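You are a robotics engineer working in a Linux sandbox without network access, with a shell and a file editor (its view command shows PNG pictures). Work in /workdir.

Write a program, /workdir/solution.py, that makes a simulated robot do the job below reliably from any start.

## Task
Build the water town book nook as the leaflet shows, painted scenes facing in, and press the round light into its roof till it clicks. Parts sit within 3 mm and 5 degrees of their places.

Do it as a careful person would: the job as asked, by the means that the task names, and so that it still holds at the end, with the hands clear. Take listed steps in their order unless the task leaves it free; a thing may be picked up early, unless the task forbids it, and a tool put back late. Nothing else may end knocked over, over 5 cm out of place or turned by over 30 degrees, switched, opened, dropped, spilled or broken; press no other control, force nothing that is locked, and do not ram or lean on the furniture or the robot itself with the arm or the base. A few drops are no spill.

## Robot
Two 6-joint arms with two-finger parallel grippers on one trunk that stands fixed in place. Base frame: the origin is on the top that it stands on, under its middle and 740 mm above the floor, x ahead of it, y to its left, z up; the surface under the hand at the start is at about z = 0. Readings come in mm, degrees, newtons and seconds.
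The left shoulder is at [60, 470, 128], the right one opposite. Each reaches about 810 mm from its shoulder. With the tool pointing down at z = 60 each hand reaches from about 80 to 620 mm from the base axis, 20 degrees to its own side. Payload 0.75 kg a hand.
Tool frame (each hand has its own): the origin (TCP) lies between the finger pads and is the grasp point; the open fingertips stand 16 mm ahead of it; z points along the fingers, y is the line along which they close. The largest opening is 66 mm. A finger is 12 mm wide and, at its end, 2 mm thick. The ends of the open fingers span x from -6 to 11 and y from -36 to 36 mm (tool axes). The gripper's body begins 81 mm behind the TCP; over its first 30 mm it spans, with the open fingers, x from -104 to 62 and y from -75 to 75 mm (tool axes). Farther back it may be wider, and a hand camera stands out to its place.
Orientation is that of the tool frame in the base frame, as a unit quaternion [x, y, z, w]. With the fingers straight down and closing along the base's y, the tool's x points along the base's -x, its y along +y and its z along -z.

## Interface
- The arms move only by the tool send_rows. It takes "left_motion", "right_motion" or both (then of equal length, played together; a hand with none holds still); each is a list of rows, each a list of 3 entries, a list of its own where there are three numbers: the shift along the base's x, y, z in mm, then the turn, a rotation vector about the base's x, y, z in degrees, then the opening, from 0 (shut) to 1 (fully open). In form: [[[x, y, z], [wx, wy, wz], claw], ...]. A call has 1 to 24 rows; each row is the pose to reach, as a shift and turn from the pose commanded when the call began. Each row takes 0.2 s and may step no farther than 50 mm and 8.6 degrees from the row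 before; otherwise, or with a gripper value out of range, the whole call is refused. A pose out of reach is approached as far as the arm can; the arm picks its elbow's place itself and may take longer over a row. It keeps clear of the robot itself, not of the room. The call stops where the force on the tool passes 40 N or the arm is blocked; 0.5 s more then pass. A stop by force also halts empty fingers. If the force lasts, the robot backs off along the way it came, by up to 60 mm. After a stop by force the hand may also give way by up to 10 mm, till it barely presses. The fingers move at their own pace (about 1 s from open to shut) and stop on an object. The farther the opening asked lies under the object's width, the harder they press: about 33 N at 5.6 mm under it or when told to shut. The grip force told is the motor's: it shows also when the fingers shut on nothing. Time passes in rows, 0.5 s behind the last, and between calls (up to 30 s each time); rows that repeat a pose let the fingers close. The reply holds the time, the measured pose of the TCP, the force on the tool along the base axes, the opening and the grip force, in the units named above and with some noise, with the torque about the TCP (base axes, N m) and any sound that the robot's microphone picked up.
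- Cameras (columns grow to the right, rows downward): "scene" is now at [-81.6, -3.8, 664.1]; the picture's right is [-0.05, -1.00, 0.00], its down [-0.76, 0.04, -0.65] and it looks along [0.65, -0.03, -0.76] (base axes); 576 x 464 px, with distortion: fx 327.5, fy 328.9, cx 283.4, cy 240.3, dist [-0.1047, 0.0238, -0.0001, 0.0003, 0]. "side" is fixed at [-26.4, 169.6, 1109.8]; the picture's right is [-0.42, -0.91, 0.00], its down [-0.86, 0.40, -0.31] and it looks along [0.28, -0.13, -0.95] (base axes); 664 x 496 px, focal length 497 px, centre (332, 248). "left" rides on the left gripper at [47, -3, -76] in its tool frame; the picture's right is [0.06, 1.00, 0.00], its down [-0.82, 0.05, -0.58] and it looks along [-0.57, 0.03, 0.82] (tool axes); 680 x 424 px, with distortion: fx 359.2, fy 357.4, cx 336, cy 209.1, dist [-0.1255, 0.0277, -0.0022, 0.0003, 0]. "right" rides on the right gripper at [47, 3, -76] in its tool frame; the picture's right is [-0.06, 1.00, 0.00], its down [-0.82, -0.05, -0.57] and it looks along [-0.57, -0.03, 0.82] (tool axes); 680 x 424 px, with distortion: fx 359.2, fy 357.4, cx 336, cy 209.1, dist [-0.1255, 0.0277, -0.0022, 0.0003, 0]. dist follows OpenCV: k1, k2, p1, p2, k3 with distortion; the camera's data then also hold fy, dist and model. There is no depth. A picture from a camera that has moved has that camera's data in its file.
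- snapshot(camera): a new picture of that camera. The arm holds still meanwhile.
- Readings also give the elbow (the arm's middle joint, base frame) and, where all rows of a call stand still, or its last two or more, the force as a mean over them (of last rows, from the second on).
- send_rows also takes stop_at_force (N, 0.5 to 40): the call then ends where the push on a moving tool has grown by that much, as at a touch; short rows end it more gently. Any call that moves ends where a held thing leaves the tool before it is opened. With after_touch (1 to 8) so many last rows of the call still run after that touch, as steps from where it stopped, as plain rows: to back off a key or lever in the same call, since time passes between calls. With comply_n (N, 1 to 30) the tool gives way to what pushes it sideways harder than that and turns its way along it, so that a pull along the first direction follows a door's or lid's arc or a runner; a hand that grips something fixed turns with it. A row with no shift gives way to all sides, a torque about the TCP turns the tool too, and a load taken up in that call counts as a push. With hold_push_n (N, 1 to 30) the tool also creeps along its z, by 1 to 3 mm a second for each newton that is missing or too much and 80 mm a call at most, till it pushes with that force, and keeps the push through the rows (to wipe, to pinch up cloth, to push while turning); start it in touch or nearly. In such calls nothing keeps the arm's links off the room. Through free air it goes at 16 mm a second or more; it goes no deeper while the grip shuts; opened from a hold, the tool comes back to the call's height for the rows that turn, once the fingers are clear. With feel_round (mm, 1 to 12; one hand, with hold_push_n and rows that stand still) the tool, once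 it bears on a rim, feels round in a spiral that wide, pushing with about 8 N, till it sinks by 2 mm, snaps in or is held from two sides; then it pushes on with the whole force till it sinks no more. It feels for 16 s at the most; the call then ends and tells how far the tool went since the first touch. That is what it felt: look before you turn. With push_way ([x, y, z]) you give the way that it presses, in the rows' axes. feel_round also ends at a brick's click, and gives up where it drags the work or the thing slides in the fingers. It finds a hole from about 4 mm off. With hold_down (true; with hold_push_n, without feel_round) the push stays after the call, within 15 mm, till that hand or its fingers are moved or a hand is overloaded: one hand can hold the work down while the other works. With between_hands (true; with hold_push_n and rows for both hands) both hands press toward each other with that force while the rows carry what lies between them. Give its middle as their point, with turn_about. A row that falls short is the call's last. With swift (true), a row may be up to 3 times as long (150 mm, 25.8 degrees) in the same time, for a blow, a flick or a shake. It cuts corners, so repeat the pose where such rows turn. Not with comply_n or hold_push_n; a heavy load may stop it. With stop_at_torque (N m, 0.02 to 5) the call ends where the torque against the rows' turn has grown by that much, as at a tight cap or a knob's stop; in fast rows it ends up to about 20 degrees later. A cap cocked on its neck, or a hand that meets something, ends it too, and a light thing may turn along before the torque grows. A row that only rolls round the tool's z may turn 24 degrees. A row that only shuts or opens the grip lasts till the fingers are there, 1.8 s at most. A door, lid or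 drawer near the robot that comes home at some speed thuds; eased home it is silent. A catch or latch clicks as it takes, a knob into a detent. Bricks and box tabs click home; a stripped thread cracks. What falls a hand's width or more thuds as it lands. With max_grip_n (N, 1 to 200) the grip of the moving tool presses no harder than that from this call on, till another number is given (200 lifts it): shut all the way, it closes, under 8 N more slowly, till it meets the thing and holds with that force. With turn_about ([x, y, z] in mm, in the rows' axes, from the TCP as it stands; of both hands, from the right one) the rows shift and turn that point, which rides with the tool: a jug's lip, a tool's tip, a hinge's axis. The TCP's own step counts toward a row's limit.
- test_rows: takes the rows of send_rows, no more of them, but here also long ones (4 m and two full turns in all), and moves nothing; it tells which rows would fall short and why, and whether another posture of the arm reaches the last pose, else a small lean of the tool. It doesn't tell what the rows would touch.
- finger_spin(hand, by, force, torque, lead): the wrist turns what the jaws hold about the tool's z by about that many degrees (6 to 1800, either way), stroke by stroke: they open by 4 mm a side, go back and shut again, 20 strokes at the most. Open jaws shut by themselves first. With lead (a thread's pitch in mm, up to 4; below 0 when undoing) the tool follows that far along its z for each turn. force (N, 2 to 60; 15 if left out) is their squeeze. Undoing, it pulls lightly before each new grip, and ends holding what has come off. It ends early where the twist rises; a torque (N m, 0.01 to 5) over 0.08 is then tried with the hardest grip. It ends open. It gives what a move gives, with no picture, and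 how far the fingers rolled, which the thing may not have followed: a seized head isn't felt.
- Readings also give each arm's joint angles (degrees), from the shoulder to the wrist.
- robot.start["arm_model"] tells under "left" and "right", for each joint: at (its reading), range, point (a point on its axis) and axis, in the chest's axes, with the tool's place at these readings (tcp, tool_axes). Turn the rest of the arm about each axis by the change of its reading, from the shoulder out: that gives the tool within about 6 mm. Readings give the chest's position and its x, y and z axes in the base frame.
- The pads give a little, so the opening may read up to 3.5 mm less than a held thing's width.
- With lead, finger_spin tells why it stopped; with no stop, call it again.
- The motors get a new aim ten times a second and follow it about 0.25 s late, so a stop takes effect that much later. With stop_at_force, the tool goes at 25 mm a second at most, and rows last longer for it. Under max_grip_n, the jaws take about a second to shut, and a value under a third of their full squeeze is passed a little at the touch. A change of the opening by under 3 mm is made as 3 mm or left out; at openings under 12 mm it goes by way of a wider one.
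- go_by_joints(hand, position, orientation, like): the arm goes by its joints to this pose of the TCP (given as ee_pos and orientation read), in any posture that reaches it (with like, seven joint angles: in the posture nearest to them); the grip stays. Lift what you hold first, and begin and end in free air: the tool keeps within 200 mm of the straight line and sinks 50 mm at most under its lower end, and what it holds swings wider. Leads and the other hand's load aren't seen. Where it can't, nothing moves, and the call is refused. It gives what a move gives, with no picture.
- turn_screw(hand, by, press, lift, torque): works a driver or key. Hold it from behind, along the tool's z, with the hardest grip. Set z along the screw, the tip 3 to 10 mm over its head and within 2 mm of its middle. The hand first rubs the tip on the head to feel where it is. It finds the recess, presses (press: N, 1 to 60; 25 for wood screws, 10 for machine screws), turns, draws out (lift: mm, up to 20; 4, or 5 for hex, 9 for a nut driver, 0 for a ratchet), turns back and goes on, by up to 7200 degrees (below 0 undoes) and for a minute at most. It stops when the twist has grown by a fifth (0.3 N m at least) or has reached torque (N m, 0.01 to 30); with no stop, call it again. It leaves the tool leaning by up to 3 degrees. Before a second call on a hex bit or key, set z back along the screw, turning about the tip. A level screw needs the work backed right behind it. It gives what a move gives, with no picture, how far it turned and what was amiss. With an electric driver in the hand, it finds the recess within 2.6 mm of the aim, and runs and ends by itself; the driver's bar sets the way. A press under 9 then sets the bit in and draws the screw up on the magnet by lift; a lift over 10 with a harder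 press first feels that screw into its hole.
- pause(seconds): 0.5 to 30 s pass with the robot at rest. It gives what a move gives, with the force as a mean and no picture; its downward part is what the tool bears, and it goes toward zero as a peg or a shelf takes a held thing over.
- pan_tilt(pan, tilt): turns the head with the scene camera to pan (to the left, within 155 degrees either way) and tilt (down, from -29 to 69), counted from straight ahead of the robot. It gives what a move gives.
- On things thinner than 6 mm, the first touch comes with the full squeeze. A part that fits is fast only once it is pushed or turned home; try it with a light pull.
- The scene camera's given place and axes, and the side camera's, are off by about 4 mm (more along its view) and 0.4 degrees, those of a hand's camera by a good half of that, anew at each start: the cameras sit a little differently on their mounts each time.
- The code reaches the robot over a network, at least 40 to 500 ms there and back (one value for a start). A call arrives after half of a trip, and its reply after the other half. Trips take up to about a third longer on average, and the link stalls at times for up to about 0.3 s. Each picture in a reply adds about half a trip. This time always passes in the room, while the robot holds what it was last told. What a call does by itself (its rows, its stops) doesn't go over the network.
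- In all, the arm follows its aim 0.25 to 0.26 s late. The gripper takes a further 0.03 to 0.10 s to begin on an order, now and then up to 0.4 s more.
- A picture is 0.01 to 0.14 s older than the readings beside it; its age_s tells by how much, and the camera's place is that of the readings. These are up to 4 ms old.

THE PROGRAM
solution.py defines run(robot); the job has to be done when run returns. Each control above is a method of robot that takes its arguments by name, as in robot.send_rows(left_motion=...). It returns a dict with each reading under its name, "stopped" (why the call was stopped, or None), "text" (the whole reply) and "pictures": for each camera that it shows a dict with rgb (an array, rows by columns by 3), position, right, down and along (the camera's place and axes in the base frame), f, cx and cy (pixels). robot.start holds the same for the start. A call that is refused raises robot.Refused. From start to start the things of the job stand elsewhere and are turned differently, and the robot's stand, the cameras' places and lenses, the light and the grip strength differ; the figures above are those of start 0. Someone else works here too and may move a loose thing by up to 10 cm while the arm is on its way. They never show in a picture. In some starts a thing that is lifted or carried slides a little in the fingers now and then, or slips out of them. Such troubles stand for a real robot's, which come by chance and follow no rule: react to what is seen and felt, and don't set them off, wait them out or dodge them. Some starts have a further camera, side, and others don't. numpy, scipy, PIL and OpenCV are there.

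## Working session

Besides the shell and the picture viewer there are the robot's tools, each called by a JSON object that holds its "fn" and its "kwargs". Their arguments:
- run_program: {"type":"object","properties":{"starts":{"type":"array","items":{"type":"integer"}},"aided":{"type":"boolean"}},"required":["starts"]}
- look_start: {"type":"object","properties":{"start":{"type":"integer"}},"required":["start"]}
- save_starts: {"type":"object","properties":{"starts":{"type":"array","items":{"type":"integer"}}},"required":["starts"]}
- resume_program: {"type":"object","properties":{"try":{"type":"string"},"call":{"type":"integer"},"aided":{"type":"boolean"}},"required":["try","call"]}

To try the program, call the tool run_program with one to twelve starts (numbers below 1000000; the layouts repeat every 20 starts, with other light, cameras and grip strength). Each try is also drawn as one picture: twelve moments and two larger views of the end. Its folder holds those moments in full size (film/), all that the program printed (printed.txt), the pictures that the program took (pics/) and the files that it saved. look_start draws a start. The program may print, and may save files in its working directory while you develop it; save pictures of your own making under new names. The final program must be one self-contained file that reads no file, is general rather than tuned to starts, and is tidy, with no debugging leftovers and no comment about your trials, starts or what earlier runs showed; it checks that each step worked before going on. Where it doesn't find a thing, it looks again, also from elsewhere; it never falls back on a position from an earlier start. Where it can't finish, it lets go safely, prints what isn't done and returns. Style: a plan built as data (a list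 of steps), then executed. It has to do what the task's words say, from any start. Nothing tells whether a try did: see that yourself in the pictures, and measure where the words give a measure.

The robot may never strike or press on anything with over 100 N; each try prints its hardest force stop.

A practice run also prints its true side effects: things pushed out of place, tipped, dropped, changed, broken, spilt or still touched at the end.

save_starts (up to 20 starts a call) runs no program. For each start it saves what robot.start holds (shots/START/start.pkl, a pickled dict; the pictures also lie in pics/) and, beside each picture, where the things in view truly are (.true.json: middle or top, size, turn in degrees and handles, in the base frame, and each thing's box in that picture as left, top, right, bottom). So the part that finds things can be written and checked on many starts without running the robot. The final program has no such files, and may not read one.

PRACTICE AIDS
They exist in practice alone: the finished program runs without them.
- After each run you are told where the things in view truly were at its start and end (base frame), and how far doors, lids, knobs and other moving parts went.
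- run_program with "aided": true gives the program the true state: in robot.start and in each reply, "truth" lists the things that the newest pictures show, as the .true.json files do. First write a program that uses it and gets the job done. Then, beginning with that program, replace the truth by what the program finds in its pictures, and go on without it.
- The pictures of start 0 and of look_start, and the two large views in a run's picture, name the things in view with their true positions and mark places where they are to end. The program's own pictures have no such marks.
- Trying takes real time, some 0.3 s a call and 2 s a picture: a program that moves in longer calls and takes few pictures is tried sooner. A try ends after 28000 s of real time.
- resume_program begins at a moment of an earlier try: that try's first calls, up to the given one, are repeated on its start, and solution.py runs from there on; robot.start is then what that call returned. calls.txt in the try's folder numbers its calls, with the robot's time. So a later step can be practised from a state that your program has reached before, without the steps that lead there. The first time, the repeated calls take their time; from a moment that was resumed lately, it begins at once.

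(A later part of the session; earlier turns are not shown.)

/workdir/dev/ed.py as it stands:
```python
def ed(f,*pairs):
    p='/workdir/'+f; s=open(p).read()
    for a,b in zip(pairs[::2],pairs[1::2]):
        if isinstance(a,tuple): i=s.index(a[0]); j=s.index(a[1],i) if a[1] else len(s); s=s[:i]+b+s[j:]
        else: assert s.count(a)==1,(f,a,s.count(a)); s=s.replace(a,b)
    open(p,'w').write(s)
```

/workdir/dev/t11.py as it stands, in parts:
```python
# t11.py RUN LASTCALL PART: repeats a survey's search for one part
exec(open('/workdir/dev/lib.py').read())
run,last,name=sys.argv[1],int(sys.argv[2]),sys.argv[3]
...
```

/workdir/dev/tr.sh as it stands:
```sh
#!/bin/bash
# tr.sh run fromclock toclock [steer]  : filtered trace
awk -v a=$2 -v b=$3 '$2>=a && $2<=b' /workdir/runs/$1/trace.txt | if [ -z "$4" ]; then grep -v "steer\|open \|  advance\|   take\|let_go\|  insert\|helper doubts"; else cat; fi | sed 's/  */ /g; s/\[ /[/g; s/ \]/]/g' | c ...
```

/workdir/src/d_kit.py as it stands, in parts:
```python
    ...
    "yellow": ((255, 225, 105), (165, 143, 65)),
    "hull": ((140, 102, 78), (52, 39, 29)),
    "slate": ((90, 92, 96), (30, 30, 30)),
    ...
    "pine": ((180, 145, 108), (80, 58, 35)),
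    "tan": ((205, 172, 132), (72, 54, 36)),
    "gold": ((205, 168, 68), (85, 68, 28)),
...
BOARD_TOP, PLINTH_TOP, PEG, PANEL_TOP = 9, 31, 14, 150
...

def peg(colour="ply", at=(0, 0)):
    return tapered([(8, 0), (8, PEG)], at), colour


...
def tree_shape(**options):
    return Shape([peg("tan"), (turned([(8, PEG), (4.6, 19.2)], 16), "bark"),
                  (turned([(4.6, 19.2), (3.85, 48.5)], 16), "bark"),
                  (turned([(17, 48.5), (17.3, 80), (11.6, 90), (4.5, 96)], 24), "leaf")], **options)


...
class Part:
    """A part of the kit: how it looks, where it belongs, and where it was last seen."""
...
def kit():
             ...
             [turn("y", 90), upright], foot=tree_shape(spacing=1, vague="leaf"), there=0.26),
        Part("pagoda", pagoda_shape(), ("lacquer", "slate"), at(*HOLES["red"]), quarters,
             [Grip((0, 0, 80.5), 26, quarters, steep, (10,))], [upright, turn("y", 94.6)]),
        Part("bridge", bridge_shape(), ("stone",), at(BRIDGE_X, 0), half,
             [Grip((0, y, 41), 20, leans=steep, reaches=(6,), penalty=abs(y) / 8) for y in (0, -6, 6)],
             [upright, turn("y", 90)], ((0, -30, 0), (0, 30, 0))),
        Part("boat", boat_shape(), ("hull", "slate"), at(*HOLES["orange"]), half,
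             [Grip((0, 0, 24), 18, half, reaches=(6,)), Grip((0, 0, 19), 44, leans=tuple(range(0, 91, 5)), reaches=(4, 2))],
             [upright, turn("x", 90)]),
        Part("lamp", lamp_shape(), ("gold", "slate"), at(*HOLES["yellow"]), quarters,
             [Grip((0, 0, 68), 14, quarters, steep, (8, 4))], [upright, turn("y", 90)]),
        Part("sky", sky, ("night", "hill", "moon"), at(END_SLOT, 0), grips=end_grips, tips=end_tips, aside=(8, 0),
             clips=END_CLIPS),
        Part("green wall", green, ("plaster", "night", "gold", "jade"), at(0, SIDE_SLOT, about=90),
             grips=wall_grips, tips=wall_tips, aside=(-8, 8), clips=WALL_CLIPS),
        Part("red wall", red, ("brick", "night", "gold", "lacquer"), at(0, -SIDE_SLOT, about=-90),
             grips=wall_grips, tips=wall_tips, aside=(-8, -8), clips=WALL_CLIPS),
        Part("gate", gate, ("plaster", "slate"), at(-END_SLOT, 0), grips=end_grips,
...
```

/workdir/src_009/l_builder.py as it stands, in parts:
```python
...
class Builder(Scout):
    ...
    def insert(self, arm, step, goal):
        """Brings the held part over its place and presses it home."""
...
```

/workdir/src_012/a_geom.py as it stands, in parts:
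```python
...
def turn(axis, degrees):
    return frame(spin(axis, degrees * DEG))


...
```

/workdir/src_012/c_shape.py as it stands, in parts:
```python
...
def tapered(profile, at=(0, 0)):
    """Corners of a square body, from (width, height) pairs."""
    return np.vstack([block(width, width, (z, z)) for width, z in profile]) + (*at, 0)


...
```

View /workdir/v/a.png

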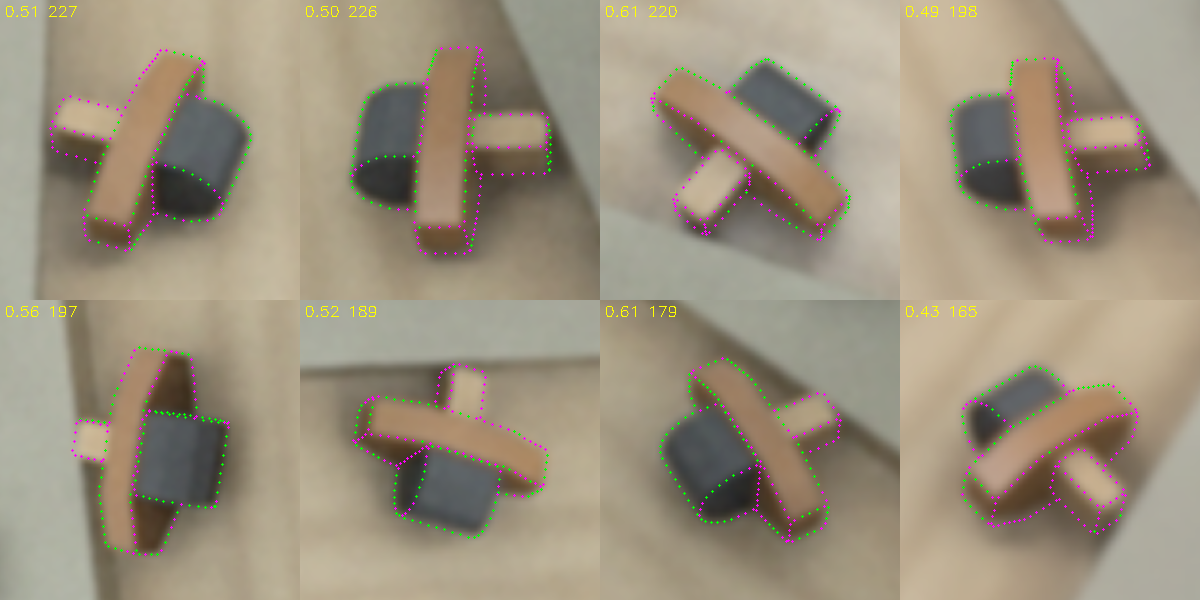

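```bash
cd /workdir && export OMP_NUM_THREADS=1 OPENBLAS_NUM_THREADS=1 && python dev/refit.py 012_start103 012_start116 > /tmp/r0.txt 2>&1; python - <<'E'
import sys; sys.path.insert(0,'/workdir/dev')
from ed import ed
ed('src/d_kit.py','"tan": ((205, 172, 132), (72, 54, 36))','"tan": ((205, 172, 132), (54, 41, 29))',
 '"hull": ((140, 102, 78), (52, 39, 29))','"hull": ((175, 130, 95), (52, 39, 29))',
 '''def peg(colour="ply", at=(0, 0)):
    return tapered([(8, 0), (8, PEG)], at), colour''','''def peg(at=(0, 0)):
    return tapered([(8, 0), (8, PEG)], at), "tan"''','peg("tan")','peg()',
 '[upright, turn("x", 90)]),\n        Part("lamp"','[upright, turn("x", 90)], sure=0.48, there=0.42),\n        Part("lamp"')
E
(python dev/t11.py 012_start116 97 boat | grep search > /tmp/r2.txt &) ; python dev/refit.py 012_start103 012_start116 > /tmp/r1.txt 2>&1; cat /tmp/r2.txt; cat /tmp/r0.txt; head -12 /tmp/r1.txt
```

```text
search 0.59 [ 1.05 -0.44 -0.76] [-0.93  0.36 -0.03]
search 0.58 [ 1.03 -0.55 -0.8 ] [-0.93  0.36 -0.02]
012_start103 37 boat F [0.41 0.79] [ 0.6 -0.4  0.1  0.8] 
012_start103 39 boat S [0.37 0.76] [ 0.7  0.2 -1.3  0.2] 
012_start116 46 sky F [0.53 0.85] [ 0.7 -0.8  8.5  0.1] 
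012_start116 78 sky C [0.86 0.54] [-0.1 -3.2  3.9  0.3] 
012_start116 79 sky C [0.88 0.7 ] [-0.5 -2.4  0.9  0.1] 
tree        8 match [0.64 0.81] min [0.5  0.76] rms [0.26 0.66 0.41 1.59]
pagoda      8 match [0.71 0.8 ] min [0.66 0.77] rms [0.34 0.42 0.86 0.57]
bridge      8 match [0.77 0.76] min [0.68 0.73] rms [0.4  0.48 0.53 0.28]
boat        8 match [0.5  0.77] min [0.37 0.74] rms [0.44 0.53 0.97 0.43]
lamp        8 match [0.72 0.83] min [0.66 0.79] rms [0.33 0.27 0.45 0.25]
sky         10 match [0.74 0.8 ] min [0.53 0.54] rms [0.43 1.32 3.   0.15]
green wall  8 match [0.73 0.82] min [0.65 0.72] rms [0.58 0.61 0.51 0.17]
red wall    8 match [0.8  0.76] min [0.76 0.64] rms [0.62 0.75 0.49 0.18]
gate        8 match [0.78 0.68] min [0.73 0.48] rms [0.35 0.8  0.83 0.12]
plinth      4 match [0.82 0.86] min [0.74 0.83] rms [0. 0. 0. 0.]
beam        8 match [0.65 0.74] min [0.6 0.7] rms [0.28 0.51 0.3  0.2 ]
roof        8 match [0.9  0.75] min [0.86 0.47] rms [0.78 0.77 0.41 0.23]
light       10 match [0.93 0.92] min [0.89 0.9 ] rms [0.61 0.59 0.56 0.  ]
012_start103 37 boat F [0.42 0.79] [ 0.6 -0.4  0.1  0.9] 
012_start103 39 boat S [0.36 0.76] [ 0.7  0.2 -1.3  0.2] 
012_start116 46 sky F [0.53 0.85] [ 0.7 -0.8  8.5  0.1] 
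012_start116 78 sky C [0.86 0.54] [-0.1 -3.2  3.9  0.3] 
012_start116 79 sky C [0.88 0.7 ] [-0.5 -2.4  0.9  0.1] 
tree        8 match [0.65 0.81] min [0.5  0.76] rms [0.26 0.66 0.42 1.59]
pagoda      8 match [0.71 0.8 ] min [0.66 0.77] rms [0.34 0.42 0.86 0.57]
bridge      8 match [0.77 0.76] min [0.68 0.73] rms [0.4  0.48 0.53 0.28]
boat        8 match [0.5  0.77] min [0.36 0.74] rms [0.44 0.52 0.97 0.44]
lamp        8 match [0.72 0.83] min [0.66 0.79] rms [0.33 0.27 0.45 0.26]
sky         10 match [0.74 0.8 ] min [0.53 0.54] rms [0.43 1.32 3.   0.15]
green wall  8 match [0.73 0.82] min [0.65 0.72] rms [0.58 0.61 0.51 0.17]
```

```bash
cd /workdir && export OMP_NUM_THREADS=1 OPENBLAS_NUM_THREADS=1 && python dev/refit.py 012_start103:37,38,39,40 | head -4; dev/tr.sh 012_start116 1135 1255 s | cut -c1-220;  dev/tr.sh 012_start116 1690 1780 s | cut -c1-220
```

```text
012_start103 37 boat F [0.4  0.79] [ 0.6 -0.4  0.2  0.7] 
012_start103 38 boat T [0.49 0.76] [-0.1  0.2 -0.3  0.8] 
012_start103 39 boat S [0.36 0.76] [ 0.6  0.2 -1.3  0.1] 
012_start103 40 boat C [0.61 0.74] [ 0.2 -1.1 -1.2  0.1] 
 424 1139.9 move sky left cost 2.1 lean 10 final
 427 1147.0 locate o44 0.79 [-0.4 0.4 1.] [0.1 -0. -0.1]
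 430 1150.8 locate o45 0.86 [0. -1.1 0.9] [-0.2 0.1 0.2]
 431 1153.8 steer l [0.1 -3.8 -11.7] [-0.2 -0.1 0.2] -> [-0.1 -0.2 0.] [0.8 -0.1 -0.] F [5.3 -3.5 2.7]
 432 1155.7 steer l [-0.1 -1.6 -7.8] [0.8 -0.1 -0.] -> [0. 0.1 0.7] [0.5 0.3 -0.1] F [6.6 -2.6 2.9]
 433 1157.5 open l 0 -> 4.1
 438 1176.8 helper az -179 el 56 d 273
 441 1178.2 study o46 [0.52 0.85] tip [8.4 -1.4 28.7] [0.3 -0.5 0.1] ERR [0.7 -0.8 9.7] 0 slip [-0.9 0.3 5.8] [0.3 -0.3 -0.1] cam [0.9, 1.0]
 442 1181.0 steer l [-0.4 1.4 -6.7] [-0.3 0.5 -0.1] -> [0.4 0.4 -1.2] [-0.8 0. 0.1] F [-8.7 9.9 -2.4]
 443 1182.7 steer l [-5.2 0.5 -4.2] [-0.8 0. 0.1] -> [-1.9 1.7 -4.6] [0.5 0.5 -0.1] F [8.6 -10.5 6.1]
 444 1184.4 steer l [-1.9 1.7 -4.6] [0.5 0.5 -0.1] -> [-1.3 2. -4.3] [0.6 0.5 0.] F [-6.3 7.7 0.7]
 445 1185.8 steer l [-1.3 2. -4.3] [0.6 0.5 0.] -> [-2.3 2.9 -4.2] [0.8 0.6 -0.] F [1.4 -1.7 7.2]
 446 1187.5 steer l [-2.3 2.9 -4.2] [0.8 0.6 -0.] -> [-0.4 2.9 -3.8] [0.6 0.3 0.] F [-4.1 3. 4.9]
 447 1189.2 steer l [-2. 2.9 -4.8] [0.6 0.3 0.] -> [-1.6 2.7 -4.8] [0.5 0.2 0.] F [-1.3 2.4 8.1]
 448 1190.8 steer l [-1.6 2.7 -4.8] [0.5 0.2 0.] -> [-0.1 1.7 -4.8] [0.3 -0. 0.2] F [-4.7 5. 5.3]
 449 1192.2 steer l [-0.1 1.7 -4.8] [0.3 -0. 0.2] -> [-1.4 1.8 -4.8] [0.3 0.2 0.2] F [-5.2 7.2 7.5]
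 450 1193.7 steer l [-1.4 1.8 -4.8] [0.3 0.2 0.2] -> [-2.7 1.5 -4.8] [0.1 0.3 -0.1] F [-5.3 7.1 7.]
 454 1205.5 helper az -102 el 42 d 267
 456 1205.5 study o47 [0.74 0.86] tip [7.1 -0.6 14.1] [0.1 -1.5 0.1] ERR [-0.1 -0.8 0.1] 0 slip [-1.8 0. 8.4] [1.3 -0.1 0.1] cam [0.5, 1.4, 0.6]
 457 1208.7 steer l [-6.6 0.7 1.9] [-0.1 1.5 -0.1] -> [0.3 -0.9 1.6] [-0.4 0.6 0.1] F [4.6 -4. 4.2]
 458 1210.2 steer l [0.3 -0.9 1.6] [-0.4 0.6 0.1] -> [1.5 -1.7 1.7] [-0.5 0.3 0.] F [-1.5 2.3 -1.1]
 459 1211.8 steer l [1.5 -1.7 1.7] [-0.5 0.3 0.] -> [0.7 -0.6 1.6] [-0.3 0.5 -0.1] F [1.5 -3. 0.3]
 460 1213.3 steer l [0.7 -0.6 1.6] [-0.3 0.5 -0.1] -> [0.7 -0.6 1.7] [-0.3 0.5 -0.1] F [2. -2.4 0.8]
 461 1214.8 steer l [0.2 -0.6 -3.3] [-0.3 0.5 -0.1] -> [-0.5 -1.2 4.7] [-0.9 0.2 -0.2] F [2.3 -1.6 3.5]
 462 1216.9 bear 6 moved [-1.3 2.9 -6.1] [0.6 0.5 0.] F [3.5 -2.3 13.3] w 4.1
 463 1218.6 steer l [0.8 -4.2 -0.3] [-1.6 -0.3 -0.3] -> [-2.7 -1.5 -0.2] [-1.2 0.1 -0.1] F [5.5 -4.1 7.4]
 464 1220.3 steer l [-2.7 -1.5 -0.2] [-1.2 0.1 -0.1] -> [-0.6 -2.4 -0.3] [-1.2 -0.3 -0.] F [-4.4 5. 0.3]
 465 1222.4 bear 7 moved [-0.2 0. -0.3] [-0.1 0.1 0.2] F [5. -4. 17.3] w 4.1
 468 1223.8 study o48 [0.85 0.86] tip [0.2 -0.2 0.2] [0. 0.5 0.2] ERR [1. -0.2 0.2] 0 slip [-0.5 -0.4 -0.1] [-0.1 1.2 -0.2] cam [0.4, 0.7]
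 468 1223.8 DIVE sky 0 True q3 53
 469 1226.5 steer l [-1.2 0.3 -0.2] [-0. -0.5 -0.2] -> [0.6 0.4 -0.2] [0.3 -0.5 0.1] F [4.2 -6.2 3.9]
 470 1228.0 steer l [0.6 0.4 -0.2] [0.3 -0.5 0.1] -> [0.6 0.3 -0.2] [0.3 -0.5 0.1] F [-3.4 4.6 0.2]
 471 1229.5 steer l [0.6 0.3 -0.2] [0.3 -0.5 0.1] -> [0.5 0.3 -0.2] [0.3 -0.5 0.1] F [-3.4 3.6 0.1]
 472 1231.5 bear 0 moved [0.3 0.3 -0.] [0.1 -0.1 0.] F [-2.6 3.8 0.7] w 4.1
 472 1231.5 let_go
 473 1233.4 open l 29 -> 28.9
 474 1236.3 check
 477 1237.7 study o49 [0.87 0.81] tip [0.2 -0.5 0.2] [-0.1 -0.2 -0.1] ERR [-0.2 -0.5 0.2] -0 slip [1.2 0.1 0.1] [0.2 -0.6 0.] cam [0.2, 1.1]
 477 1237.7 CHECK sky placed [0.2 -0.5 0.2] [-0.1 -0.2 -0.1]
 477 1237.7 advance
 477 1237.7 take
 480 1251.2 move green wall left cost 2.3 lean 10 final
 482 1253.5 locate o50 0.9 [2.6 2.3 2.8] [0.8 -0.6 -0.]
 694 1705.9 study o75 [0.82 0.86] tip [-3.5 -0.2 0.] [0. 0. 0.] ERR [0. 0. 0.] 0 slip cam [0.5, 0.6] lean [7.0, -0.4, -0.6, 0.1]
 694 1705.9 CHECK sky loose [0.2 0.2 -0.] [-0. 2.4 0.]
 694 1705.9 CHECK green wall placed [0.1 -0.2 0.1] [-0.1 -0.2 0.1]
 694 1705.9 CHECK red wall placed [0.1 0.1 -0.] [0. -0.2 -0.]
 694 1705.9 CHECK gate placed [0.3 0.1 0.] [-0. -0.1 0.1]
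 694 1705.9 advance
 694 1705.9 take
 696 1714.5 move sky left cost 1.8 lean 10 final
 699 1721.5 locate o76 0.92 [0.2 -2.1 2.3] [-0.2 0. 0.2]
 702 1725.3 locate o77 0.93 [0. -1.4 -0.6] [-0.7 0. 0.1]
 703 1728.3 steer l [-0.1 -0.8 -12.9] [-0.9 -0.2 -0.1] -> [0.3 0.3 0.2] [-0.9 -0.5 0.3] F [4.1 -3.5 3.]
 704 1730.2 steer l [-0.1 -1.2 -7.7] [-0.9 -0.5 0.3] -> [0.5 0.2 0.9] [-0.6 -0.9 -0.] F [6.8 -6.1 3.3]
 705 1731.6 steer l [0.5 0.2 0.9] [-0.6 -0.9 -0.] -> [-0.6 -0.6 -0.8] [-0.9 -0.5 0.3] F [-5.2 3.9 -4.6]
 706 1733.1 steer l [-0.6 -0.6 -0.8] [-0.9 -0.5 0.3] -> [0.7 0.6 0.5] [-0.5 -0.9 0.2] F [5.5 -5.9 2.5]
 707 1735.0 open l 0 -> 4.1
 709 1738.1 steer l [-4.6 -0.2 0.1] [-0. -2.4 0.] -> [-1.3 -0.5 0.3] [0.1 0.2 -0.2] F [10.7 -11.3 2.2]
 710 1739.6 steer l [-1.3 -0.5 0.3] [0.1 0.2 -0.2] -> [-1.2 -0.6 0.3] [0.1 0.3 0.1] F [-0.7 1. -1.5]
 711 1741.1 steer l [-1.2 -0.6 0.3] [0.1 0.3 0.1] -> [-1.3 -0.5 0.3] [0.2 0.3 -0.] F [1.9 -1.8 -0.8]
 712 1743.2 bear 0 moved [0. 0. 0.2] [0. -0. -0.] F [-1.6 2.2 -3.1] w 4.1
 712 1743.2 let_go
 713 1744.9 open l 29 -> 28.9
 714 1747.8 check
 717 1749.2 study o78 [0.86 0.54] tip [0.1 -3.7 4.1] [-1. -0.1 0.3] ERR [-0.1 -3.2 4.1] 0 slip [-2.2 -0.3 2.5] [0.1 0.1 -0.] cam [0.3, 0.0]
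 724 1768.8 study o79 [0.88 0.7] tip [-0.6 -3. 0.9] [-1.2 0.1 0.2] ERR [-0.5 -2.4 0.9] 0 slip [-2.9 0.4 -0.7] [-0.1 0.4 -0.1] cam [0.2, 0.3]
 724 1768.8 CHECK sky placed [-0.6 -3. 0.9] [-1.2 0.1 0.2]
 724 1768.8 take
 726 1777.3 move roof right cost 4.6 lean 30 final
```

```bash
cd /workdir && ls src dev && wc -l src/*.py
```

```text
dev:
build.py
col.py
crop.py
e1.py
e2.py
e3.py
ed.py
f1.py
f2.py
fin.py
g1.py
g2.py
g3.py
g4.py
g5.py
hist.py
j1.py
j2.py
j3.py
j4.py
j5.py
j6.py
j7.py
j8.py
k1.pkl
k1.py
k2.py
k3.py
k4.py
lib.py
m1.py
m2.py
m3.py
m4.py
m5.py
m6.py
m7.py
m8.py
m9.py
mfit.py
mock.py
names.py
ov.py
pal.py
pal0.py
rec.py
refit.py
replay.py
sheet.py
slip.py
slipstat.py
sum.py
t1.py
t10.py
t11.py
t2.py
t3.py
t4.py
t5.py
t6.py
t7.py
t8.py
t9.py
tr.sh
trace.py
truth.py
tt.py
x2.py
xlib.py
z.py

src:
a_geom.py
b_kin.py
c_shape.py
d_kit.py
e_vision.py
f_body.py
g_room.py
h_arm.py
i_eyes.py
j_skills.py
k_grips.py
l_fitting.py
m_builder.py
n_plan.py
    96 src/a_geom.py
    47 src/b_kin.py
   125 src/c_shape.py
   313 src/d_kit.py
   252 src/e_vision.py
    56 src/f_body.py
   126 src/g_room.py
   296 src/h_arm.py
   205 src/i_eyes.py
   159 src/j_skills.py
    92 src/k_grips.py
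   173 src/l_fitting.py
   254 src/m_builder.py
    37 src/n_plan.py
  2231 total
```

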